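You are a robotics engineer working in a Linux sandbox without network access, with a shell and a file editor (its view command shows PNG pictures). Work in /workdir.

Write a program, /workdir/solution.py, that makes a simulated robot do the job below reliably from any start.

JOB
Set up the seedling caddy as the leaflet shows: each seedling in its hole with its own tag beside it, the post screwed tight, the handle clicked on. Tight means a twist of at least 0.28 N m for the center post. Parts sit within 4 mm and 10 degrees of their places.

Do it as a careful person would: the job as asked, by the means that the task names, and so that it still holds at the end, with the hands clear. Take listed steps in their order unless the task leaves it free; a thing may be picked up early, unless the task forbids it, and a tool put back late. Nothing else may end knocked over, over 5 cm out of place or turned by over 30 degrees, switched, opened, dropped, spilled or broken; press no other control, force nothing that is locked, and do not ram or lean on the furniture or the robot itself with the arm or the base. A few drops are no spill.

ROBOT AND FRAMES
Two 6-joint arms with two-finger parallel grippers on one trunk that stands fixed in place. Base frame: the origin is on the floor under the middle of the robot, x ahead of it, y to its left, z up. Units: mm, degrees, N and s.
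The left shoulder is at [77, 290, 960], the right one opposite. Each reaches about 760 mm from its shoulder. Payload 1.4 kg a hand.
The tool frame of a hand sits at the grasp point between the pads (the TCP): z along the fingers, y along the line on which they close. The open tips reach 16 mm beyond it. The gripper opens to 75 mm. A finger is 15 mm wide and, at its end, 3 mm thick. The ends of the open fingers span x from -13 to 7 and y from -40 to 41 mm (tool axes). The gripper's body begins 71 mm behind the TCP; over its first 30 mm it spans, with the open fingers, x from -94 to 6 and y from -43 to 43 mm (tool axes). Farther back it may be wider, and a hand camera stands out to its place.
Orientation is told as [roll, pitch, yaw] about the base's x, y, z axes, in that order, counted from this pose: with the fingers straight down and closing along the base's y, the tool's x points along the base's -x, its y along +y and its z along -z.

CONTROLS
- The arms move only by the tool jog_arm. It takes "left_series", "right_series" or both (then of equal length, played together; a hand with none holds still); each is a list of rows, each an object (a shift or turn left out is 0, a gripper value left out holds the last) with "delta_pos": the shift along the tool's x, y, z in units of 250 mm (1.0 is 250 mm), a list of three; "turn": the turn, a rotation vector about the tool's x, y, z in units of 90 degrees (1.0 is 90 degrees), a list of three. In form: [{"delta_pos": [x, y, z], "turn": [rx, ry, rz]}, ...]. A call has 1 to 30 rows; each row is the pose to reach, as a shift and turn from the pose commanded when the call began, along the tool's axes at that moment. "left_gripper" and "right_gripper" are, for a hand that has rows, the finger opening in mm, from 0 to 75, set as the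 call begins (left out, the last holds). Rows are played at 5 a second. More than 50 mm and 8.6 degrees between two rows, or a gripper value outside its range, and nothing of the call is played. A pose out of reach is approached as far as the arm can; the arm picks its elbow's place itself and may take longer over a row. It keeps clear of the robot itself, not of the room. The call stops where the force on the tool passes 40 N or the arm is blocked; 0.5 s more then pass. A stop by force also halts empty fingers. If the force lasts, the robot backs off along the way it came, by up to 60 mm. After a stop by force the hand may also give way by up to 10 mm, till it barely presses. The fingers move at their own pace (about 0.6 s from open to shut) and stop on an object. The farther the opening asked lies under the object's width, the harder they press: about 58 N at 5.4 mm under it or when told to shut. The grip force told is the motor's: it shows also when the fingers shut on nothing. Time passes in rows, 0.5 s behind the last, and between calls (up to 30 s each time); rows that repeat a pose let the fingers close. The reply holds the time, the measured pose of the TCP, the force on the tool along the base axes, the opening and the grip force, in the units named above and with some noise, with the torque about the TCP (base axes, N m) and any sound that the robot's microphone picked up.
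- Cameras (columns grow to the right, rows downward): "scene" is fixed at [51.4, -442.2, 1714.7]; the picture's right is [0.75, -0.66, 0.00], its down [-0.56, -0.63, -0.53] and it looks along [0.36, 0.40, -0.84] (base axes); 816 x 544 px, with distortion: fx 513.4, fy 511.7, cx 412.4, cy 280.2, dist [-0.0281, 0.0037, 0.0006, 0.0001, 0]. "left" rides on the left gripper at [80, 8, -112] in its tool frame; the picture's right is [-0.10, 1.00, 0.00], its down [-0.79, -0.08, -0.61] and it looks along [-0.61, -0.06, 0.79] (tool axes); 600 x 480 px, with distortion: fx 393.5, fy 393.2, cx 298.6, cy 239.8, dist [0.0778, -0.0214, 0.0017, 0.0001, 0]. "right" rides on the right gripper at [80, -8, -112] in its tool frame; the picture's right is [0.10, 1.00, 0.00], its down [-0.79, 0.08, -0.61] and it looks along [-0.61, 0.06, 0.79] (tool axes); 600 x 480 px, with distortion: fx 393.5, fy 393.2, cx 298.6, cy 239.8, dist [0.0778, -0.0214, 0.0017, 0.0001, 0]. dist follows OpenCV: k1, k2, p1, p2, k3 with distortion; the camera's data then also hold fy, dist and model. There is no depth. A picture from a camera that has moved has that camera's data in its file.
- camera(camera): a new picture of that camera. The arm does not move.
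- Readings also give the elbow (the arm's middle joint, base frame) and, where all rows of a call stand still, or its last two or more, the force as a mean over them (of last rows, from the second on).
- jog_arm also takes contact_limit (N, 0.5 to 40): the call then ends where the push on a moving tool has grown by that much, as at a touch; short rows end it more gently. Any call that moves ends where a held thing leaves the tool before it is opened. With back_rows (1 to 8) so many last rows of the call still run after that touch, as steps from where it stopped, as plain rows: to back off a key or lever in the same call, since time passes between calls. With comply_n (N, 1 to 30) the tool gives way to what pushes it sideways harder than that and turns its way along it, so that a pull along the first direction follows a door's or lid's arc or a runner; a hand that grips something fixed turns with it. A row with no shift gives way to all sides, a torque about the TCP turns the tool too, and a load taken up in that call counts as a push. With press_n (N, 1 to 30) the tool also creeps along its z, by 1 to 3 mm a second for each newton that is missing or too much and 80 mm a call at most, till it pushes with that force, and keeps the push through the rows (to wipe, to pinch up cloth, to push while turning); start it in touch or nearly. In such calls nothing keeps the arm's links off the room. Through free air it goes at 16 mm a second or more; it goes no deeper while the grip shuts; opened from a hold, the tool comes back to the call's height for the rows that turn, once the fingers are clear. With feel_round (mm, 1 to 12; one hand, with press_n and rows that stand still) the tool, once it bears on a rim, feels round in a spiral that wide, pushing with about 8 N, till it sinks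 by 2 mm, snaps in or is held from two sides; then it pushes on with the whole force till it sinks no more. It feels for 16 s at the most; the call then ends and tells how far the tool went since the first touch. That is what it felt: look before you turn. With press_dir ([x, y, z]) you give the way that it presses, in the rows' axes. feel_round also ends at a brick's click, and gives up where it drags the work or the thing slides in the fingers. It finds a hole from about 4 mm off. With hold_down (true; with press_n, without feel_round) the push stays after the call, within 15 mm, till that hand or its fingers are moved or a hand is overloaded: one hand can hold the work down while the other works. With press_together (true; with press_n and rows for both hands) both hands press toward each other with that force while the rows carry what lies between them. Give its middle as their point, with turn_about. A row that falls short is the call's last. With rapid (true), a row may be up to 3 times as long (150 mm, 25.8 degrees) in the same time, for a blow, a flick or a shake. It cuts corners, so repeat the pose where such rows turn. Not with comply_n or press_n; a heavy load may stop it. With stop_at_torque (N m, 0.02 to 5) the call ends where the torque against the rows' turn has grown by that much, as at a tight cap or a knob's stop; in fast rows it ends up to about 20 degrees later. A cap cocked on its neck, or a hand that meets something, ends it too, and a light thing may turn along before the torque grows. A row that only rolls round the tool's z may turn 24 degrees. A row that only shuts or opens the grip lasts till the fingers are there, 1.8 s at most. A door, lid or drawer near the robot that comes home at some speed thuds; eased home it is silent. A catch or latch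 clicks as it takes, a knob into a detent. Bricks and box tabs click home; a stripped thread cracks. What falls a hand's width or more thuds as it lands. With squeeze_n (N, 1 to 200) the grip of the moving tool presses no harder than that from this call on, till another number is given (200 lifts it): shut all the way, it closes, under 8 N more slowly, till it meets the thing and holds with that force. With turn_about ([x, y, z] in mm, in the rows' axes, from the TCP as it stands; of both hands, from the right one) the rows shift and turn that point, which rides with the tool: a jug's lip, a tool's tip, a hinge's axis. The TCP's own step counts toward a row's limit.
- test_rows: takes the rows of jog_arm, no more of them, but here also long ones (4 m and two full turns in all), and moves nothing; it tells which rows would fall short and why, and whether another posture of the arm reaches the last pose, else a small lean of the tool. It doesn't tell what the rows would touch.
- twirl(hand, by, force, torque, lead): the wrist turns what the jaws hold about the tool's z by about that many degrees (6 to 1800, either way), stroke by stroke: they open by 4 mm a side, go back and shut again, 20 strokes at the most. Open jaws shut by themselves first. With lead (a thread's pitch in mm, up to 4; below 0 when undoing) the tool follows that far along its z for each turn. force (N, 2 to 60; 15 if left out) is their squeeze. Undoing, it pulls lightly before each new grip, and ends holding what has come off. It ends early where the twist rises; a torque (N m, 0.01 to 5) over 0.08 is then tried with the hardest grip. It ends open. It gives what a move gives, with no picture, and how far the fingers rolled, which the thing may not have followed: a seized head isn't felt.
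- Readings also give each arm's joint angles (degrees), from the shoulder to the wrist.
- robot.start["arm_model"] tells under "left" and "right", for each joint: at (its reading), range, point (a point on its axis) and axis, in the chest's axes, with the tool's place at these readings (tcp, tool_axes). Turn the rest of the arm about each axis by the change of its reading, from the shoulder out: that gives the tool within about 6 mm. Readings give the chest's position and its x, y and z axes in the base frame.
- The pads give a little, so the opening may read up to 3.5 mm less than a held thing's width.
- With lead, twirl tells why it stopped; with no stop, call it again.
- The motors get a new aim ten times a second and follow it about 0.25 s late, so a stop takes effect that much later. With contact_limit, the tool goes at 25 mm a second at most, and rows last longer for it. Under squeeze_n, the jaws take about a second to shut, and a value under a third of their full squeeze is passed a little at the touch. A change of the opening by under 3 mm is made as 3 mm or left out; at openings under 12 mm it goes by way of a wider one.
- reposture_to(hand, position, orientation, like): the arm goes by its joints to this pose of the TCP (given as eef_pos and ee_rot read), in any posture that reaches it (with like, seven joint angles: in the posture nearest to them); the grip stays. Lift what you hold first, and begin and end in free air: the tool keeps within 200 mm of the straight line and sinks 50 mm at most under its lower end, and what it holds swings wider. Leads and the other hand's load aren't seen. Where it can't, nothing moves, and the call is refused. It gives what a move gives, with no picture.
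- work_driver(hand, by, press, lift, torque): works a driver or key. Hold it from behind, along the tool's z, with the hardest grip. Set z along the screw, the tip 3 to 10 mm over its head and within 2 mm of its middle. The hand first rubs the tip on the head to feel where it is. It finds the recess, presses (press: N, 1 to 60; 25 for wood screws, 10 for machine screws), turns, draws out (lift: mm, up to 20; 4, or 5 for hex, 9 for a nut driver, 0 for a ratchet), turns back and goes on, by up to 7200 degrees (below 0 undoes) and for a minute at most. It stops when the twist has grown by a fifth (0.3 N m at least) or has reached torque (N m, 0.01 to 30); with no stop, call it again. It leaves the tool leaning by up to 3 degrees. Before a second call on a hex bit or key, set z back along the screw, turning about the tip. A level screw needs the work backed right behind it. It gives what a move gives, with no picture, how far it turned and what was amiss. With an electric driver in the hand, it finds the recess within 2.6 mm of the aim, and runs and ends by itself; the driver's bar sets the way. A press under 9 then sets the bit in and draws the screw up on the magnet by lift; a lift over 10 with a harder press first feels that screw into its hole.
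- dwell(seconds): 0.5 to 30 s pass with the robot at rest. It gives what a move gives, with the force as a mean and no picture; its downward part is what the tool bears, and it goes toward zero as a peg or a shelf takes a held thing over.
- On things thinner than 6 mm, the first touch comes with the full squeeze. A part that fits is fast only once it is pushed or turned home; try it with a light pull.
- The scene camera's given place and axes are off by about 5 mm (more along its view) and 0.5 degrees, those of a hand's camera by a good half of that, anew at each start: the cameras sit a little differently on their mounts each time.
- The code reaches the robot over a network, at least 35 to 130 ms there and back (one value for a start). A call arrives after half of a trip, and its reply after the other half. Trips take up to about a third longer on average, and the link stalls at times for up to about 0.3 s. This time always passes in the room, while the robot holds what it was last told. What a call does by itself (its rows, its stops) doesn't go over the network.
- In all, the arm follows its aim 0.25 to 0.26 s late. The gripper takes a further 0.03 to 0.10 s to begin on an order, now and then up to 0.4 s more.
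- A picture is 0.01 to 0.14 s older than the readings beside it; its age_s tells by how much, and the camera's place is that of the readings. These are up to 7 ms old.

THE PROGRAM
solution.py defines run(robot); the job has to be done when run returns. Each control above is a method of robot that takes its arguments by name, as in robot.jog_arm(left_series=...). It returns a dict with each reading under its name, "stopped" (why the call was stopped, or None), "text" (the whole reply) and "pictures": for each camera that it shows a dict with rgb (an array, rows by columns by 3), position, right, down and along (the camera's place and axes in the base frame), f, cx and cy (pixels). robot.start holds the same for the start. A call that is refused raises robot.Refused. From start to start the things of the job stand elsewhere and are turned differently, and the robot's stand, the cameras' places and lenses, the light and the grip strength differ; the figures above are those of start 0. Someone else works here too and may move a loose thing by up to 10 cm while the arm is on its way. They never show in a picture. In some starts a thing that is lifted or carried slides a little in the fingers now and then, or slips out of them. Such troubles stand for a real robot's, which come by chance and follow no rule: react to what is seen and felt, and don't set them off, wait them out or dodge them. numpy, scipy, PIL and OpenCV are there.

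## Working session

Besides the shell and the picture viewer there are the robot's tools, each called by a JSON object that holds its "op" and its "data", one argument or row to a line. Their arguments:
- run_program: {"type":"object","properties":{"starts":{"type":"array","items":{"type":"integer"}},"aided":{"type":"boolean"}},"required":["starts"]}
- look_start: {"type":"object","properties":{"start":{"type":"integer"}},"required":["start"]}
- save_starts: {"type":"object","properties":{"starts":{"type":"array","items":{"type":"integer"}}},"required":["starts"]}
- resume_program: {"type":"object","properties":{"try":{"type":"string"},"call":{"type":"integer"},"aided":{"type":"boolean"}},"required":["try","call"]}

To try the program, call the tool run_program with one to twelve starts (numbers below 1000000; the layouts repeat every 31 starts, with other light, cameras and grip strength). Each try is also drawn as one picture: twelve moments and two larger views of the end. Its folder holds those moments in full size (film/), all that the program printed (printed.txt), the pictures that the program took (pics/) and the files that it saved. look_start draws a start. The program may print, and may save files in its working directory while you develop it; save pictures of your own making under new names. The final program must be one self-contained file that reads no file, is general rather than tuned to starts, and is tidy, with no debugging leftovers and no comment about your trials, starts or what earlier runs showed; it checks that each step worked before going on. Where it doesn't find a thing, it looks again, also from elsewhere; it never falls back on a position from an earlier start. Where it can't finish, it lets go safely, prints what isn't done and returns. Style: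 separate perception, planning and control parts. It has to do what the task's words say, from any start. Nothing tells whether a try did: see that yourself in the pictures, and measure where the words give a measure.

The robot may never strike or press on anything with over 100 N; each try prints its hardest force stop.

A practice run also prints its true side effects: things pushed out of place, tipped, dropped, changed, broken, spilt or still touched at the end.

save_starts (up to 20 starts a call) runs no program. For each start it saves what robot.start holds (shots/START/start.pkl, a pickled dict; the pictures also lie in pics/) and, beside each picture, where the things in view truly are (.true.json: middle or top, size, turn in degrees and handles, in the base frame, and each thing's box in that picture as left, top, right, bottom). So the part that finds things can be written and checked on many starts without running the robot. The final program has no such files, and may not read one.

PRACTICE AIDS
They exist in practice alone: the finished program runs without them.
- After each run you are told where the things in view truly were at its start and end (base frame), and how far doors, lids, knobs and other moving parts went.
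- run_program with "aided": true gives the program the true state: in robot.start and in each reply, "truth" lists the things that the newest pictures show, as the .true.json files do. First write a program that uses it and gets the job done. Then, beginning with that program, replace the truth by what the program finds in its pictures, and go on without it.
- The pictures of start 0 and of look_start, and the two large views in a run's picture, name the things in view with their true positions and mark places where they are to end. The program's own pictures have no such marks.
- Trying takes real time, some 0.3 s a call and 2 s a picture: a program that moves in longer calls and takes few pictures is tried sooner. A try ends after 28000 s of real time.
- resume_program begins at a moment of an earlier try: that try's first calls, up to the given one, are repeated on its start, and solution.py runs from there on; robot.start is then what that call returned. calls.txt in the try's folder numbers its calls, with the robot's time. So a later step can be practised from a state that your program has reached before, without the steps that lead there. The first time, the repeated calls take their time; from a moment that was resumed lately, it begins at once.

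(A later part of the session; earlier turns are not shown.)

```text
 pic 147 c822 L 0.3s 16 SePlSeSeSeSeTaTaTaTaTaSeTaPo | pl:92/97 po:45/53 
Trouble: the post does not go in
FAILED screw the post tight
 pic 148 c824 L 0.4s 16 Po | po:35/52 po:37/53 ha:11/18 
     down [5.   3.35 0.56] [2.9, -0.1, 3.1]
 pic 149 c830 L 0.2s 16 PoHa | ha:21/32 ha:12/29 
   after post seen [-176.07  302.61    8.69] yaw 176.6 tilt 86.1 true [-155.  255.   12.] yaw -163.0 tilt 86 err [-0.72 -1.2   0.28]
    kohlrabi seedling UNSEEN [-40.42  -9.04   4.01] yaw -60.2 tilt 0.5 true [-42.  -8.  48.] yaw -151.0 tilt 0 err [ 1.79 -0.72  0.  ]
    plate UNSEEN [ 0.58 -7.98 30.09] yaw -0.0 tilt 0.3 true [ 1. -7. 33.] yaw 90.0 tilt 0 err [-0.42 -0.97  0.59]
    collard seedling UNSEEN [-40.46  70.33   4.12] yaw 105.6 tilt 0.4 true [-43.  73.  48.] yaw 85.0 tilt 0 err [ 2.64 -2.35  0.11]
    mustard seedling UNSEEN [43.65 71.55  3.54] yaw 15.2 tilt 0.6 true [43. 75. 49.] yaw 74.0 tilt 0 err [ 0.86 -3.06 -1.47]
    kohlrabi seedling UNSEEN [ 44.92 -87.65   4.08] yaw 60.1 tilt 0.4 true [ 45. -86.  48.] yaw 93.0 tilt 0 err [-0.35 -1.44  0.07]
    mustard seedling UNSEEN [-40.98 -89.29   3.98] yaw 89.9 tilt 0.2 true [-41. -88.  49.] yaw -161.0 tilt 0 err [ 0.03 -1.14 -1.02]
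    kohlrabi tag UNSEEN [-84.57  -7.98  31.3 ] yaw -0.0 tilt 0.6 true [-85.  -8.  58.] yaw -90.0 tilt 0 err [ 0.37 -0.27  1.3 ]
    kohlrabi tag UNSEEN [ 83.92 -86.95  31.66] yaw -0.0 tilt 0.9 true [ 86. -87.  58.] yaw -90.0 tilt 0 err [-1.74 -0.24  1.65]
    mustard tag UNSEEN [84.84 70.69 29.43] yaw -179.6 tilt 0.9 true [85. 73. 58.] yaw -90.0 tilt 0 err [ 0.12 -1.99 -0.57]
    collard tag UNSEEN [-84.22  71.63  30.27] yaw 179.1 tilt 0.6 true [-85.  72.  58.] yaw -90.0 tilt 0 err [ 1.05 -0.27  0.27]
    mustard tag UNSEEN [-83.35 -88.57  30.87] yaw 179.7 tilt 0.4 true [-84. -88.  58.] yaw -90.0 tilt 0 err [ 0.73 -0.41  0.86]
    collard seedling UNSEEN [44.7  -7.92  4.4 ] yaw 59.9 tilt 0.6 true [45. -6. 48.] yaw 53.0 tilt 0 err [-0.19 -1.51  0.4 ]
    collard tag UNSEEN [85.14 -8.79 29.71] yaw 0.2 tilt 0.4 true [85. -7. 58.] yaw -90.0 tilt 0 err [ 0.25 -1.96 -0.29]
    post seen [-176.07  302.61    8.69] yaw 176.6 tilt 86.1 true [-155.  255.   12.] yaw -163.0 tilt 86 err [-0.72 -1.2   0.28]
    handle seen [-145.81  404.     14.99] yaw -126.3 tilt 104.5 true [-160.  391.   11.] yaw -37.0 tilt 104 err [ 3.33 -1.22 -0.64]
END t=1528 real 3255

start 83: the program ran to its end; ended at 636 s after 317 calls; force stops 0; side effects: none; picture: runs/030_start83/film.png
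truly, at the start (base frame, mm): cup plate middle [444.0, 315.0, 764.0], turned -90.0 degrees; collard seedling middle [499.0, -161.0, 794.0], turned -100.0 degrees; collard tag middle [309.0, -330.0, 778.0], turned -90.0 degrees; kohlrabi seedling middle [404.0, -160.0, 794.0], turned -100.0 degrees; kohlrabi tag middle [259.0, -330.0, 778.0], turned -90.0 degrees; mustard seedling middle [499.0, -245.0, 795.0], turned -88.0 degrees; mustard tag middle [259.0, -160.0, 778.0], turned -90.0 degrees; mustard seedling middle [433.0, -360.0, 795.0], turned -170.0 degrees; mustard tag middle [309.0, -245.0, 778.0], turned -90.0 degrees; collard seedling middle [353.0, -259.0, 794.0], turned 5.0 degrees; collard tag middle [309.0, -160.0, 778.0], turned -90.0 degrees; kohlrabi seedling middle [515.0, -348.0, 794.0], turned 29.0 degrees; kohlrabi tag middle [259.0, -245.0, 778.0], turned -90.0 degrees; center post middle [227.0, 258.0, 760.0], turned -113.0 degrees; carry handle middle [230.0, 340.0, 761.0], turned 95.0 degrees; caddy board middle [394.0, 30.0, 754.0], turned -90.0 degrees
truly, at the end (base frame, mm): cup plate middle [414.0, 31.0, 783.0], turned -90.0 degrees; collard seedling middle [370.0, 111.0, 798.0], turned -120.0 degrees; collard tag middle [330.0, 111.0, 808.0], turned -91.0 degrees; kohlrabi seedling middle [372.0, 32.0, 798.0], turned -117.0 degrees; kohlrabi tag middle [499.0, -49.0, 808.0], turned -90.0 degrees; mustard seedling middle [457.0, 111.0, 799.0], turned -49.0 degrees; mustard tag middle [499.0, 110.0, 808.0], turned -90.0 degrees; mustard seedling middle [370.0, -48.0, 799.0], turned -173.0 degrees; mustard tag middle [329.0, -48.0, 808.0], turned -89.0 degrees; collard seedling middle [459.0, 32.0, 798.0], turned 98.0 degrees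; collard tag middle [309.0, -160.0, 778.0], turned -90.0 degrees; kohlrabi seedling middle [459.0, -49.0, 798.0], turned 24.0 degrees; kohlrabi tag middle [329.0, 32.0, 808.0], turned -91.0 degrees; center post middle [227.0, 258.0, 760.0], turned -113.0 degrees; carry handle middle [230.0, 340.0, 761.0], turned 95.0 degrees; dosing cup middle [604.0, -730.0, 925.0], turned -90.0 degrees
 58.] yaw -89.0 tilt 0 err [ 0.47 -1.83 -0.82]
MARK s15 call 290
STEP 15 screw the post tight t=576 real 752
Trouble: there is no way to bring the post to its place
Trouble: there is no way to bring the post to its place
Trouble: there is no way to bring the post to its place
Trouble: there is no way to bring the post to its place
Trouble: there is no way to bring the post to its place
Trouble: there is no way to bring the post to its place
Trouble: there is no way to bring the post to its place
Trouble: there is no way to bring the post to its place
FAILED screw the post tight
    kohlrabi seedling seen [-41.49   0.68   3.88] yaw -30.4 tilt 0.5 true [-42.   2.  48.] yaw -117.0 tilt 0 err [ 0.88 -1.26 -0.12]
    plate seen [-0.42 -0.67 30.02] yaw -0.4 tilt 0.0 true [ 0.  1. 33.] yaw -90.0 tilt 0 err [-0.43 -1.67  0.52]
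    handle UNSEEN [-201.85  308.82   15.91] yaw 8.8 tilt 103.6 true [-184.  310.   11.] yaw 95.0 tilt 104 err [0.06 0.17 0.57]
    collard seedling seen [-42.97  80.25   3.96] yaw -15.3 tilt 0.4 true [-44.  81.  48.] yaw -120.0 tilt 0 err [ 1.32 -0.72 -0.04]
    mustard seedling seen [-42.77 -79.43   3.83] yaw -0.7 tilt 0.2 true [-44. -78.  49.] yaw -173.0 tilt 0 err [ 1.34 -1.53 -1.17]
    mustard seedling seen [43.65 79.35  4.33] yaw 29.3 tilt 0.3 true [43. 81. 49.] yaw -49.0 tilt 0 err [ 0.71 -1.46 -0.67]
    kohlrabi seedling seen [ 44.28 -81.15   4.11] yaw -15.6 tilt 0.4 true [ 45. -79.  48.] yaw 24.0 tilt 0 err [-0.41 -2.11  0.11]
    collard seedling seen [43.75 -0.68  4.3 ] yaw 74.6 tilt 0.4 true [45.  2. 48.] yaw 98.0 tilt 0 err [-1.05 -2.42  0.29]
    mustard tag seen [85.6  79.69 30.13] yaw -1.0 tilt 0.6 true [85. 80. 58.] yaw -90.0 tilt 0 err [ 0.37 -0.5   0.13]
    kohlrabi tag seen [-84.83   0.04  30.23] yaw -1.3 tilt 0.2 true [-85.   2.  58.] yaw -91.0 tilt 0 err [ 0.26 -1.9   0.23]
    kohlrabi tag seen [ 84.44 -81.24  30.32] yaw 0.1 tilt 0.1 true [ 85. -79.  58.] yaw -90.0 tilt 0 err [-0.54 -2.31  0.32]
    collard tag seen [-84.65  80.2   30.43] yaw -1.4 tilt 0.2 true [-84.  81.  58.] yaw -91.0 tilt 0 err [-0.54 -0.83  0.43]
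    collard tag seen [-104.87 -191.24   -0.88] yaw 0.2 tilt 0.8 true [-105. -190.   28.] yaw -90.0 tilt 0 err [ 0.31 -1.57 -0.88]
    mustard tag seen [-84.29 -79.71  29.18] yaw -179.6 tilt 0.5 true [-85. -78.  58.] yaw -89.0 tilt 0 err [ 0.47 -1.83 -0.82]
    post UNSEEN [-236.81  216.65    4.16] yaw 157.0 tilt 85.6 true [-187.  228.   10.] yaw -113.0 tilt 82 err [ 1.78  0.06 -1.77]
END t=636 real 800

start 76: the program ran to its end; ended at 945 s after 466 calls; force stops 0; side effects: none; picture: runs/030_start76/film.png
truly, at the start (base frame, mm): cup plate middle [496.0, 446.0, 764.0], turned 95.0 degrees; collard seedling middle [549.0, -10.0, 794.0], turned -100.0 degrees; collard tag middle [359.0, -180.0, 778.0], turned -90.0 degrees; kohlrabi seedling middle [423.0, 9.0, 794.0], turned 77.0 degrees; kohlrabi tag middle [309.0, -180.0, 778.0], turned -90.0 degrees; mustard seedling middle [549.0, -95.0, 795.0], turned -88.0 degrees; mustard tag middle [309.0, -10.0, 778.0], turned -90.0 degrees; mustard seedling middle [453.0, -163.0, 795.0], turned 93.0 degrees; mustard tag middle [359.0, -95.0, 778.0], turned -90.0 degrees; collard seedling middle [454.0, -95.0, 794.0], turned -88.0 degrees; collard tag middle [359.0, -10.0, 778.0], turned -90.0 degrees; kohlrabi seedling middle [574.0, -169.0, 794.0], turned -143.0 degrees; kohlrabi tag middle [309.0, -95.0, 778.0], turned -90.0 degrees; center post middle [273.0, 371.0, 760.0], turned 167.0 degrees; carry handle middle [255.0, 510.0, 755.0], turned 64.0 degrees; caddy board middle [444.0, 180.0, 754.0], turned -90.0 degrees
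truly, at the end (base frame, mm): cup plate middle [464.0, 179.0, 783.0], turned 90.0 degrees; collard seedling middle [421.0, 259.0, 798.0], turned -23.0 degrees; collard tag middle [379.0, 259.0, 808.0], turned -93.0 degrees; kohlrabi seedling middle [422.0, 179.0, 798.0], turned 87.0 degrees; kohlrabi tag middle [551.0, 99.0, 808.0], turned -90.0 degrees; mustard seedling middle [507.0, 258.0, 799.0], turned -68.0 degrees; mustard tag middle [551.0, 259.0, 808.0], turned -90.0 degrees; mustard seedling middle [421.0, 98.0, 799.0], turned 34.0 degrees; mustard tag middle [378.0, 99.0, 808.0], turned -89.0 degrees; collard seedling middle [509.0, 179.0, 798.0], turned 1.0 degrees; collard tag middle [359.0, -10.0, 778.0], turned -90.0 degrees; kohlrabi seedling middle [507.0, 100.0, 798.0], turned -85.0 degrees; kohlrabi tag middle [378.0, 179.0, 808.0], turned -91.0 degrees; center post middle [477.0, 191.0, 805.0], turned 171.0 degrees; carry handle middle [255.0, 510.0, 755.0], turned 64.0 degrees; caddy board middle [444.0, 180.0, 754.0], turned -90.0 degrees
 
   after post UNSEEN [-0.56  0.58 53.59] yaw -120.0 tilt 0.1 true [13. 11. 55.] yaw 171.0 tilt 108 err [-13.64 -10.38  51.59]
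Trouble: there is no way to bring the post to its place
Trouble: there is no way to bring the post to its place
Trouble: there is no way to bring the post to its place
Trouble: there is no way to bring the post to its place
Trouble: there is no way to bring the post to its place
Trouble: there is no way to bring the post to its place
Trouble: there is no way to bring the post to its place
Trouble: there is no way to bring the post to its place
FAILED screw the post tight
    plate seen [-0.52  0.56 30.09] yaw 0.0 tilt 0.1 true [ 0. -1. 33.] yaw 90.0 tilt 0 err [-0.52  1.56  0.59]
    mustard seedling seen [42.33 80.1   3.46] yaw 29.0 tilt 0.3 true [43. 78. 49.] yaw -68.0 tilt 0 err [-0.78  2.32 -1.55]
    collard seedling seen [-44.26  81.21   3.13] yaw 75.6 tilt 0.4 true [-43.  79.  48.] yaw -23.0 tilt 0 err [-1.2   1.92 -0.87]
    collard seedling seen [44.4   0.39  3.48] yaw 90.8 tilt 0.3 true [45. -1. 48.] yaw 1.0 tilt 0 err [-0.84  1.36 -0.52]
    kohlrabi seedling seen [-43.1    0.21   3.09] yaw 0.4 tilt 0.2 true [-42.  -1.  48.] yaw 87.0 tilt 2 err [-1.14  1.09 -0.91]
    kohlrabi seedling seen [ 41.97 -78.56   3.47] yaw 59.7 tilt 0.5 true [ 43. -80.  48.] yaw -85.0 tilt 0 err [-0.71  1.61 -0.53]
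    kohlrabi tag seen [-85.73  -0.02  30.87] yaw -1.0 tilt 0.3 true [-86.  -1.  58.] yaw -91.0 tilt 0 err [0.22 0.85 0.87]
    mustard tag seen [84.5  80.08 30.44] yaw 0.6 tilt 5.7 true [87. 79. 58.] yaw -90.0 tilt 6 err [0.3  0.97 0.29]
    kohlrabi tag seen [ 84.22 -80.26  29.93] yaw 0.0 tilt 5.8 true [ 87. -81.  58.] yaw -90.0 tilt 6 err [ 0.05  0.84 -0.21]
    mustard tag seen [-86.17 -80.4   30.06] yaw -179.1 tilt 0.3 true [-86. -81.  58.] yaw -89.0 tilt 0 err [-0.15  0.77  0.06]
    collard tag seen [-85.55  79.46  30.24] yaw -2.5 tilt 0.7 true [-85.  79.  58.] yaw -93.0 tilt 0 err [-0.62  0.79  0.24]
    collard tag UNSEEN [-104.09 -192.03   -0.97] yaw 0.2 tilt 0.2 true [-105. -190.   28.] yaw -90.0 tilt 0 err [ 0.89 -2.11 -0.97]
    handle UNSEEN [-224.74  336.83    2.19] yaw -157.7 tilt 79.0 true [-209.  330.    5.] yaw 64.0 tilt 79 err [ 0.42 -1.4   0.73]
    mustard seedling seen [-43.99 -80.68   3.42] yaw -44.8 tilt 0.2 true [-43. -82.  49.] yaw 34.0 tilt 0 err [-1.1   1.45 -1.58]
    post seen [ 13.2  -41.52  46.75] yaw 88.0 tilt 94.9 true [13. 11. 55.] yaw 171.0 tilt 108 err [ -0.16   0.29 -12.77]
END t=945 real 1182

start 80: the program ran to its end; ended at 1235 s after 573 calls; force stops 0; side effects: none; picture: runs/030_start80/film.png
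truly, at the start (base frame, mm): cup plate middle [544.0, 465.0, 764.0], turned -90.0 degrees; collard seedling middle [595.0, 13.0, 794.0], turned -178.0 degrees; collard tag middle [409.0, -180.0, 778.0], turned -90.0 degrees; kohlrabi seedling middle [471.0, 10.0, 794.0], turned -43.0 degrees; kohlrabi tag middle [359.0, -180.0, 778.0], turned -90.0 degrees; mustard seedling middle [603.0, -131.0, 795.0], turned 166.0 degrees; mustard tag middle [359.0, -10.0, 778.0], turned -90.0 degrees; mustard seedling middle [509.0, -200.0, 795.0], turned 150.0 degrees; mustard tag middle [409.0, -95.0, 778.0], turned -90.0 degrees; collard seedling middle [468.0, -94.0, 794.0], turned 154.0 degrees; collard tag middle [409.0, -10.0, 778.0], turned -90.0 degrees; kohlrabi seedling middle [628.0, -208.0, 794.0], turned -60.0 degrees; kohlrabi tag middle [359.0, -95.0, 778.0], turned -90.0 degrees; center post middle [369.0, 372.0, 762.0], turned -21.0 degrees; carry handle middle [351.0, 523.0, 761.0], turned 160.0 degrees; caddy board middle [494.0, 180.0, 754.0], turned -90.0 degrees
truly, at the end (base frame, mm): cup plate middle [516.0, 181.0, 783.0], turned 90.0 degrees; collard seedling middle [471.0, 260.0, 798.0], turned -138.0 degrees; collard tag middle [601.0, 181.0, 808.0], turned -91.0 degrees; kohlrabi seedling middle [559.0, 100.0, 798.0], turned -95.0 degrees; kohlrabi tag middle [601.0, 101.0, 808.0], turned -90.0 degrees; mustard seedling middle [558.0, 262.0, 799.0], turned -170.0 degrees; mustard tag middle [601.0, 261.0, 808.0], turned -90.0 degrees; mustard seedling middle [472.0, 103.0, 799.0], turned 96.0 degrees; mustard tag middle [431.0, 101.0, 808.0], turned -90.0 degrees; collard seedling middle [559.0, 181.0, 798.0], turned -88.0 degrees; collard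 tag middle [431.0, 262.0, 808.0], turned -90.0 degrees; kohlrabi seedling middle [472.0, 180.0, 798.0], turned -50.0 degrees; kohlrabi tag middle [431.0, 181.0, 808.0], turned -90.0 degrees; center post middle [516.0, 182.0, 851.0], turned 64.0 degrees; carry handle middle [516.0, 182.0, 911.0], turned 89.0 degrees
a:11/18 
     push 12 [-1.25  0.13 -0.31 -0.25  0.4   0.03] [0.9, -0.1, 15.3]
   ! 561 None {'heard': 'snap'}
     push 18 [-2.   -0.78 -1.39 -0.15  0.53  0.11] [-2.4, 0.9, 18.8]
 pic 108 c565 L 0.3s 16 PoHaSePlSeSeSeSeSeTaTaTaTaTaTa | pl:44/47 po:23/36 po:22/35 ta:0/13 
MARK s18 call 565
STEP 18 check the caddy t=1217 real 1827
 pic 109 c568 L 0.6s 16 PoHaSePlSeSeSeSeSeTaTaTaTa | pl:119/140 po:31/49 po:30/49 ta:24/44 DOUBT mustard tag,collard tag
 pic 110 c570 L 0.6s 16 PoHaPlSeSeSeSeSeTa | pl:165/179 DOUBT collard tag
 pic 111 c572 L 0.4s 16 PoHaSePlSeSeSeSeSeTaTaTaTaTa | pl:170/187 ta:20/31 
MARK s19 call 572
    post seen [ 2.61  2.56 47.49] yaw 99.9 tilt 0.3 true [  2.   2. 101.] yaw 64.0 tilt 0 err [ 0.4   0.38 -0.51]
    handle seen [  0.55   0.71 142.48] yaw 178.1 tilt 0.3 true [  2.   2. 161.] yaw 89.0 tilt 0 err [-1.4  -1.23 -0.05]
    collard seedling seen [-42.38  80.24   4.18] yaw 45.2 tilt 0.2 true [-43.  80.  48.] yaw -138.0 tilt 0 err [0.74 0.33 0.18]
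    plate seen [ 1.59  1.15 29.98] yaw -180.0 tilt 0.1 true [ 2.  1. 33.] yaw 90.0 tilt 0 err [-0.41  0.15  0.48]
    mustard seedling seen [44.81 82.15  3.99] yaw 30.8 tilt 0.3 true [44. 82. 49.] yaw -170.0 tilt 0 err [ 0.9   0.4  -1.01]
    kohlrabi seedling seen [-41.7    0.46   3.92] yaw 0.5 tilt 0.2 true [-42.   0.  48.] yaw -50.0 tilt 0 err [ 0.44  0.56 -0.08]
    kohlrabi seedling seen [ 45.68 -78.8    3.73] yaw -60.7 tilt 0.3 true [ 45. -80.  48.] yaw -95.0 tilt 0 err [ 0.78  1.42 -0.27]
    mustard seedling seen [-40.89 -77.02   3.96] yaw -45.3 tilt 0.2 true [-42. -77.  49.] yaw 96.0 tilt 0 err [ 1.14  0.12 -1.04]
    collard seedling seen [45.56  1.54  3.98] yaw 119.2 tilt 0.3 true [45.  1. 48.] yaw -88.0 tilt 0 err [ 0.78  0.63 -0.02]
    kohlrabi tag seen [-83.     0.14  30.72] yaw -0.4 tilt 0.4 true [-83.   1.  58.] yaw -90.0 tilt 0 err [ 0.17 -0.72  0.72]
    kohlrabi tag seen [ 85.31 -78.45  30.54] yaw 0.1 tilt 1.0 true [ 87. -79.  58.] yaw -90.0 tilt 0 err [-1.22  0.44  0.53]
    mustard tag seen [91.08 80.97 29.93] yaw -0.1 tilt 4.2 true [87. 81. 58.] yaw -90.0 tilt 0 err [ 2.05 -0.3  -0.14]
    collard tag seen [86.36  0.46 30.32] yaw -0.8 tilt 0.9 true [87.  1. 58.] yaw -91.0 tilt 0 err [-0.19 -0.53  0.31]
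    collard tag seen [-82.66  81.16  30.3 ] yaw -0.2 tilt 0.3 true [-83.  82.  58.] yaw -90.0 tilt 0 err [ 0.44 -0.74  0.3 ]
    mustard tag seen [-81.36 -80.11  30.67] yaw -178.4 tilt 1.3 true [-83. -79.  58.] yaw -90.0 tilt 0 err [ 1.05 -0.93  0.66]
END t=1235 real 1843

start 84: the program ran to its end; ended at 1388 s after 658 calls; force stops 0; side effects: none; picture: runs/030_start84/film.png
truly, at the start (base frame, mm): cup plate middle [540.0, 301.0, 764.0], turned 95.0 degrees; collard seedling middle [599.0, -211.0, 794.0], turned -100.0 degrees; collard tag middle [409.0, -380.0, 778.0], turned -90.0 degrees; kohlrabi seedling middle [471.0, -196.0, 794.0], turned -103.0 degrees; kohlrabi tag middle [359.0, -380.0, 778.0], turned -90.0 degrees; mustard seedling middle [624.0, -327.0, 795.0], turned 101.0 degrees; mustard tag middle [359.0, -210.0, 778.0], turned -90.0 degrees; mustard seedling middle [521.0, -415.0, 795.0], turned -77.0 degrees; mustard tag middle [409.0, -295.0, 778.0], turned -90.0 degrees; collard seedling middle [540.0, -296.0, 794.0], turned -132.0 degrees; collard tag middle [409.0, -210.0, 778.0], turned -90.0 degrees; kohlrabi seedling middle [619.0, -421.0, 794.0], turned -66.0 degrees; kohlrabi tag middle [359.0, -295.0, 778.0], turned -90.0 degrees; center post middle [379.0, 160.0, 762.0], turned 138.0 degrees; carry handle middle [390.0, 302.0, 761.0], turned 109.0 degrees; caddy board middle [494.0, -20.0, 754.0], turned -90.0 degrees
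truly, at the end (base frame, mm): cup plate middle [510.0, -22.0, 783.0], turned 89.0 degrees; collard seedling middle [466.0, 58.0, 798.0], turned -119.0 degrees; collard tag middle [594.0, -23.0, 808.0], turned -91.0 degrees; kohlrabi seedling middle [467.0, -21.0, 798.0], turned -65.0 degrees; kohlrabi tag middle [593.0, -103.0, 808.0], turned -91.0 degrees; mustard seedling middle [552.0, 57.0, 799.0], turned 152.0 degrees; mustard tag middle [423.0, -100.0, 808.0], turned -91.0 degrees; mustard seedling middle [464.0, -101.0, 799.0], turned -127.0 degrees; mustard tag middle [595.0, 56.0, 808.0], turned -91.0 degrees; collard seedling middle [553.0, -22.0, 798.0], turned -16.0 degrees; collard tag middle [425.0, 59.0, 808.0], turned -91.0 degrees; kohlrabi seedling middle [553.0, -102.0, 798.0], turned -43.0 degrees; kohlrabi tag middle [424.0, -20.0, 808.0], turned -90.0 degrees; center post middle [510.0, -22.0, 851.0], turned 76.0 degrees; carry handle middle [510.0, -22.0, 911.0], turned 86.0 degrees
all 645
STEP 18 check the caddy t=1350 real 2073
 pic 123 c648 R 1.1s 16 PlHaSeSeSeSeTaTaTaPoSeSe | pl:140/162 po:21/43 po:25/43 se:17/57 ta:11/45 ta:20/49 DOUBT mustard tag,kohlrabi tag,collard tag
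 pic 124 c650 R 0.9s 16 PlHaSeSeSeSeTaPoSeSe | pl:114/138 po:0/15 se:17/27 ta:14/35 ta:13/32 DOUBT mustard tag,kohlrabi tag,mustard tag
 pic 125 c652 R 0.5s 16 PlHaSeSeSeTaPoSeSe | pl:141/173 DOUBT mustard tag,mustard tag
 pic 126 c654 R 0.5s 16 PlHaSeSeSeSeTaTaTaTaTaPoSe | pl:174/190 po:9/30 po:9/30 DOUBT mustard tag
 pic 127 c657 L 0.6s 16 PlHaSeSeSeTaTaPoSe | pl:78/98 po:56/81 po:51/77 se:44/65 
MARK s19 call 657
    plate seen [-4.48 -2.05 30.09] yaw -1.0 tilt 0.2 true [-4. -2. 33.] yaw 89.0 tilt 0 err [-0.49 -0.05  0.59]
    handle seen [ -4.18  -2.02 141.66] yaw 175.9 tilt 0.8 true [ -4.  -2. 161.] yaw 86.0 tilt 0 err [-0.22  0.24 -0.87]
    kohlrabi seedling seen [-48.14  -0.23   6.28] yaw 29.2 tilt 2.0 true [-47.  -1.  48.] yaw -65.0 tilt 0 err [-0.09  1.83  2.26]
    mustard seedling seen [-48.55 -80.15   3.31] yaw -61.2 tilt 0.2 true [-50. -81.  49.] yaw -127.0 tilt 0 err [ 1.56  0.74 -1.7 ]
    kohlrabi seedling seen [ 39.47 -84.32   2.96] yaw 14.0 tilt 0.0 true [ 39. -82.  48.] yaw -43.0 tilt 0 err [ 0.47 -2.29 -1.04]
    collard seedling seen [38.54 -2.    3.91] yaw 103.9 tilt 0.4 true [39. -2. 48.] yaw -16.0 tilt 0 err [-0.14 -0.02 -0.09]
    collard tag seen [-89.48  77.35  32.32] yaw 178.9 tilt 0.5 true [-89.  79.  58.] yaw -91.0 tilt 0 err [-0.69 -1.81  2.32]
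    mustard tag seen [-90.31 -80.04  29.69] yaw -1.3 tilt 0.4 true [-91. -80.  58.] yaw -91.0 tilt 0 err [ 0.82 -0.17 -0.31]
    kohlrabi tag seen [-90.53  -0.65  32.86] yaw 0.0 tilt 1.3 true [-90.   0.  58.] yaw -90.0 tilt 0 err [-0.95 -1.13  2.85]
    kohlrabi tag seen [ 79.44 -82.42  29.95] yaw -0.3 tilt 0.9 true [ 79. -83.  58.] yaw -91.0 tilt 0 err [ 0.8   0.29 -0.05]
    collard tag seen [80.35 -3.38 29.91] yaw -0.1 tilt 0.6 true [80. -3. 58.] yaw -91.0 tilt 0 err [ 0.61 -0.55 -0.1 ]
    mustard tag seen [82.26 75.3  29.29] yaw -1.2 tilt 0.2 true [81. 76. 58.] yaw -91.0 tilt 0 err [ 1.22 -0.61 -0.71]
    post seen [-4.01 -3.5  47.18] yaw 88.0 tilt 0.2 true [ -4.  -2. 101.] yaw 76.0 tilt 0 err [ 0.14 -1.65 -0.82]
    mustard seedling seen [38.57 76.65  3.92] yaw 57.6 tilt 0.3 true [38. 77. 49.] yaw 152.0 tilt 0 err [ 0.81 -0.25 -1.08]
    collard seedling seen [-46.61  79.73   3.35] yaw 13.3 tilt 0.2 true [-48.  78.  48.] yaw -119.0 tilt 0 err [ 1.44  1.59 -0.65]
END t=1388 real 2106
```

```bash
cd /workdir; cat > dev/lg.sh <<'E'
#!/bin/sh
# lg.sh RUN_START FIRSTSTEP [LASTSTEP] [pics]
f=$(ls /workdir/runs/$1*/log.txt 2>/dev/null || ls /workdir/runs/$1*/printed.txt)
awk -v a=$2 -v b=${3:-$2} '/^STEP/{p=($2>=a&&$2<=b)} p' $f | grep -v "^MARK" | { if [ -z "$4" ]; then grep -v "^ pic"; else cat; fi; } | sed 's/  */ /g' | uniq -c | sed 's/^ *1 //' | cut -c1-170
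E
chmod +x dev/lg.sh; for s in 63 92 86 69 64 74 72 68 83 76 80 84; do echo "== $s"; awk '/^STEP/{s=$2} /^Trouble|^FAILED|   ! .*(stopped|heard)/{print s": "$0}' runs/030_start$s/printed.txt | sed 's/; the commanded.*//; s/! [0-9]* //; s/  */ /g' | uniq -c | cut -c1-130 | head -14; done
```

```text
== 63
      1 17: None {'heard': 'snap'}
      1 18: Trouble: the seedling is not to be seen
      1 18: Trouble: the hand has no clear way
      3 18: Trouble: the mustard seedling is not where it was
      3 18: Trouble: there is no way to bring the mustard seedling to its place
      1 18: FAILED check the caddy
== 92
      8 9: Trouble: there is no way to bring the mustard tag to its place
      1 9: FAILED set a mustard tag
== 86
      1 5: Trouble: the seedling is not to be seen
      4 5: Trouble: the kohlrabi seedling is not where it was
      3 5: Trouble: the seedling is not to be seen
      1 5: FAILED set a kohlrabi seedling
== 69
      1 12: Trouble: the fingers missed the collard tag
      7 12: Trouble: there is no way to bring the collard tag to its place
      1 12: FAILED set a collard tag
== 64
      1 3: Trouble: the mustard seedling has slid in the fingers
      1 5: Trouble: the kohlrabi seedling has slid in the fingers
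      7 12: Trouble: the fingers missed the collard tag
      1 12: Trouble: the collard tag is not where it was
      1 12: FAILED set a collard tag
== 74
      2 5: Trouble: the seedling is not to be seen
      1 5: Trouble: the kohlrabi seedling is not where it was
      5 5: Trouble: the seedling is not to be seen
      1 5: FAILED set a kohlrabi seedling
== 72
      1 8: Trouble: the mustard seedling is not where it was
      3 15: Trouble: the post is not where it was
      1 15: Trouble: the caddy is not where it was
      1 17: None {'heard': 'snap'}
== 68
      8 15: Trouble: the post does not go in
      1 15: FAILED screw the post tight
== 83
      8 15: Trouble: there is no way to bring the post to its place
      1 15: FAILED screw the post tight
== 76
      1 8: Trouble: the mustard seedling is not where it was
      1 12: Trouble: the fingers missed the collard tag
      1 12: Trouble: the hand has no clear way
      8 15: Trouble: there is no way to bring the post to its place
      1 15: FAILED screw the post tight
== 80
      1 5: Trouble: the kohlrabi seedling has slid in the fingers
      1 15: stopped in row 25 (left hand): the torque grew by the amount asked
      1 15: stopped in row 28 (left hand): the torque grew by the amount asked
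      1 15: stopped in row 27 (left hand): the torque grew by the amount asked
      1 17: None {'heard': 'snap'}
== 84
      1 17: Trouble: the handle does not go in
      1 17: None {'heard': 'snap'}
```

```bash
cd /workdir; ls; ls dev dev/src; wc -l dev/src/*; cat dev/build.sh; cat dev/dbg.py; cat dev/e1.py; cat dev/lg.sh; cat dev/res.sh
```

```text
__pycache__
dev
pics
runs
shots
solution.py
start0
tab.py
tab2.py
v
dev:
ba.pkl
ba.py
ba2.pkl
ba2.py
ba3.py
ba4.py
base.py
body.py
body2.py
build.sh
cal.pkl
cams.pkl
crop.py
dbg.py
e1.py
e2.py
e3.py
ed.py
ex1.py
ex2.py
ex3.py
ex4.py
ex5.py
ex6.py
fitlib.py
geo1.py
geo2.py
geo3.py
geo4.py
geo5.py
geo6.py
geo7.py
geo8.py
kin0.py
layouts.pkl
leaf.py
lg.sh
mont.py
ob.py
ov.py
plateT.pkl
res.sh
sol.py
src
src_v1
src_v2
stroke.py
t.py
t1.py
t10.py
t11.py
t12.py
t13.py
t14.py
t15.py
t16.py
t17.py
t18.py
t19.py
t2.py
t20.py
t21.py
t22.py
t3.py
t4.py
t5.py
t6.py
t7.py
t8.py
t9.py
tagT.pkl
trayT.pkl
vis.py

dev/src:
10_basics.py
20_shapes.py
30_kinematics.py
40_perception.py
45_calibration.py
47_world.py
50_planning.py
60_control.py
70_job.py
    99 dev/src/10_basics.py
   285 dev/src/20_shapes.py
    71 dev/src/30_kinematics.py
   347 dev/src/40_perception.py
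   114 dev/src/45_calibration.py
   314 dev/src/47_world.py
   361 dev/src/50_planning.py
   453 dev/src/60_control.py
   177 dev/src/70_job.py
  2221 total
#!/bin/sh
# build.sh [extra files...]  -> /workdir/solution.py ; always refreshes dev/sol.py
cd /workdir/dev
cat src/*.py > sol.py
cat sol.py "$@" > ../solution.py


# ---- dev only ----
import pickle, time, io, base64, zlib, os
np.set_printoptions(precision=2,suppress=True,linewidth=190)
SHAPES={s.name:s for s in (TRAY,PLATE,CUP,TAG,POST,HANDLE,BENCH,TRUNK)}
BERTHS=[PLATE_BERTH,*CUP_BERTHS,*TAG_BERTHS,POST_BERTH,HANDLE_BERTH,HANDLE_ANY_WAY,POST_LOOSE,HANDLE_LOOSE]
CLASSES={c.__name__:c for c in list(globals().values()) if isinstance(c,type) and c.__module__==__name__}
class DBG: robot=None;calls=0;truth=None;pics=0;t0=time.time();job=None;quiet=False;fits=[];log=[]
class Pk(pickle.Pickler):
    def persistent_id(s,o):
        if isinstance(o,Shape): return ('s',o.name)
        if o is DBG.robot: return ('r',)
        if DBG.robot is not None and o is DBG.robot.Refused: return ('f',)
        if isinstance(o,type) and o.__name__ in CLASSES: return ('c',o.__name__)
        for i,b in enumerate(BERTHS):
            if o is b: return ('b',i)
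class Up(pickle.Unpickler):
    def persistent_load(s,p): return (DBG.robot.Refused if DBG.robot else Trouble) if p[0]=='f' else SHAPES[p[1]] if p[0]=='s' else DBG.robot if p[0]=='r' else BERTHS[p[1]] if p[0]=='b' else CLASSES[p[1]]
def dumps(o):
    f=io.BytesIO();Pk(f).dump(o);return f.getvalue()
def mark(name,*extra):
    open('mark_%s.pkl'%name,'wb').write(dumps((DBG.calls,DBG.job,extra)));print('MARK',name,'call',DBG.calls)
def restore(robot,blob):
    DBG.robot=Spy(robot);DBG.calls,DBG.job,extra=Up(io.BytesIO(zlib.decompress(base64.b64decode(blob)))).load();return (DBG.job,*extra)
class Spy:
    def __init__(s,r): s.r=r;s.Refused=r.Refused;s.start={k:v for k,v in r.start.items() if k not in('pictures','truth')}
    def __getattr__(s,n):
        def f(**k):
            r=getattr(s.r,n)(**k);DBG.calls+=1;DBG.last=r
            if n=='camera': DBG.truth=r.get('truth');DBG.pic=r['pictures'][k['camera']];return r
            DBG.clock=r.get('clock')
            snd={k:v for k,v in r.items() if not k.startswith(('left','right','chest','clock','text','stopped','pictures','truth','stops'))}
            if r.get('stopped') or snd: print('   !',DBG.calls,r.get('stopped'),snd)
            return {k:v for k,v in r.items() if k not in('pictures','truth')}
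        return f
def true_err(w,t):
    T=DBG.truth or [];b=[x for x in T if 'board' in x['name']]
    if b: DBG.board=np.array(b[0]['centre'],float)
    c=[x for x in T if t.shape.name in x['name']]
    if not c or not hasattr(DBG,'board'): return ''
    m=carry(inverse(w.bench)@t.frame,{CUP:44*Z,PLATE:3.5*Z}.get(t.shape,t.shape.centre))
    o=np.array([DBG.board[0]+20,DBG.board[1],750]);x=min(c,key=lambda x:length(x['centre']-o-m))
    return 'true %s yaw %s tilt %s err %s'%(x['centre']-o,x.get('yaw'),x.get('tilt'),m-(x['centre']-o))
def tell(t,tag=''):
    w=DBG.job.world;f=inverse(w.bench)@t.frame
    print('  ',tag,t.name,'seen' if w.just_saw(t) else 'UNSEEN',f[:3,3],'yaw %.1f tilt %.1f'%(heading(f[:3,0]),t.tilt),true_err(w,t))
def overlay(w,v):
    im=np.clip(v.rgb,0,255).astype(np.uint8).copy();im=cv2.resize(im,None,fx=2,fy=2,interpolation=cv2.INTER_CUBIC)
    for t in w.things:
        for u in v.pixels(edges_of(v,t.shape,t.frame,w.solids([t]))[0]): cv2.circle(im,tuple(np.round((u+.5)*2-.5).astype(int).tolist()),1,(0,255,255) if w.just_saw(t) else (255,0,0),-1)
    return im
_measure=Observer.measure
def measure(s,t,*a,**k):
    f=_measure(s,t,*a,**k);DBG.fits.append((t,f));return f
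Observer.measure=measure
_observe=Observer.observe
def observe(s):
    w=s.world;DBG.fits=[];t0=time.time()
    if DBG.keep: open('obs_%03d.pkl'%(w.pictures+1),'wb').write(dumps((w,DBG.pic,s.stance,DBG.truth)))
    _observe(s)
    print(' pic %d c%d %s %.1fs'%(w.pictures,DBG.calls,'LR'[s.stance.side<0],time.time()-t0),len(w.things),''.join(t.shape.name[:2].title() for t in w.things if w.just_saw(t)),'|',' '.join('%s:%d/%d'%(t.shape.name[:2],f.agreed,f.seen) for t,f in DBG.fits if f.seen>12 and (f.quality<.7 or t.in_tool is not None or t.is_landmark)),'DOUBT '+','.join(t.name for t in w.things if t.doubted) if any(t.doubted for t in w.things) else '')
    cv2.imwrite('ov_%03d.jpg'%w.pictures,overlay(w,s.view)[:760,:,::-1],[1,85])
DBG.keep=True
Observer.observe=observe
def begin(robot):
    DBG.robot=Spy(robot);DBG.job=Job(DBG.robot);return DBG.job
def off(arm,tool,point=np.zeros(3)): return np.r_[carry(arm.tool,point)-carry(tool,point),change_between(tool,arm.tool)[3:]]

def wrap(cls,name,after=None,before=None):
    f=getattr(cls,name)
    def g(s,*a,**k):
        if before: before(s,*a)
        r=f(s,*a,**k)
        if after: after(s,r,*a)
        return r
    setattr(cls,name,g)
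def _plan(s,p,thing,berth):
    a=(thing.frame@p.grasp)[:3,2];b=(s.world.caddy@p.goal@p.grasp)[:3,2]
    print('PLAN t=%.0f'%DBG.clock,thing.name,'LR'[p.side<0],'cost %.1f tilt %.0f>%.0f az %.0f>%.0f'%(p.cost,angle_between(a,-Z),angle_between(b,-Z),heading(a),heading(b)),p.goal[:3,3],'' if p.berth is berth else 'STOPOVER');tell(thing,'before')
wrap(Worker,'approach',_plan)
wrap(Worker,'take',lambda s,r,t,b:(print('    width',s.arm.opening,s.arm.reading('finger_force'),change_between(inverse(s.plan.grasp),t.in_tool)),tell(t,'held')))
wrap(Worker,'set_down',lambda s,r,b:tell(DBG.carried,'after'),lambda s,b:setattr(DBG,'carried',s.held))
def go_on(j,first,last=99):
    w=j.world
    for i,(name,step) in list(enumerate(j.steps()))[first:last]:
        print('STEP',i,name,'t=%.0f'%getattr(DBG,'clock',0),'real %.0f'%(time.time()-DBG.t0))
        if not j.persist(step): print('FAILED',name);break
        if i==0:
            for t in w.things[1:]: tell(t)
        mark('s%d'%(i+1))
    j.persist(j.clear_hands)
    if DBG.truth:
        for t in w.things[1:]: tell(t)
    print('END t=%.0f real %.0f'%(DBG.clock,time.time()-DBG.t0))
wrap(Worker,'drag',lambda s,r,t,shift,rise:(print('   dragged',shift),tell(s.world.base)))
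def run(robot):
    j=begin(robot);go_on(j,0)
#!/bin/sh
# lg.sh RUN_START FIRSTSTEP [LASTSTEP] [pics]
f=$(ls /workdir/runs/$1*/log.txt 2>/dev/null || ls /workdir/runs/$1*/printed.txt)
awk -v a=$2 -v b=${3:-$2} '/^STEP/{p=($2>=a&&$2<=b)} p' $f | grep -v "^MARK" | { if [ -z "$4" ]; then grep -v "^ pic"; else cat; fi; } | sed 's/  */ /g' | uniq -c | sed 's/^ *1 //' | cut -c1-170
#!/bin/sh
# res.sh RUN MARK exp.py
cd /workdir/dev
python3 - "$1" "$2" <<'P' > /tmp/blob.py
import sys,glob,zlib,base64
f=glob.glob('/workdir/runs/%s*/mark_%s.pkl'%(sys.argv[1],sys.argv[2]))[0]
print('BLOB=%r'%base64.b64encode(zlib.compress(open(f,'rb').read())).decode())
P
shift; shift
./build.sh dbg.py /tmp/blob.py "$@"
grep -h MARK /workdir/runs/*/printed.txt | tail -0
```

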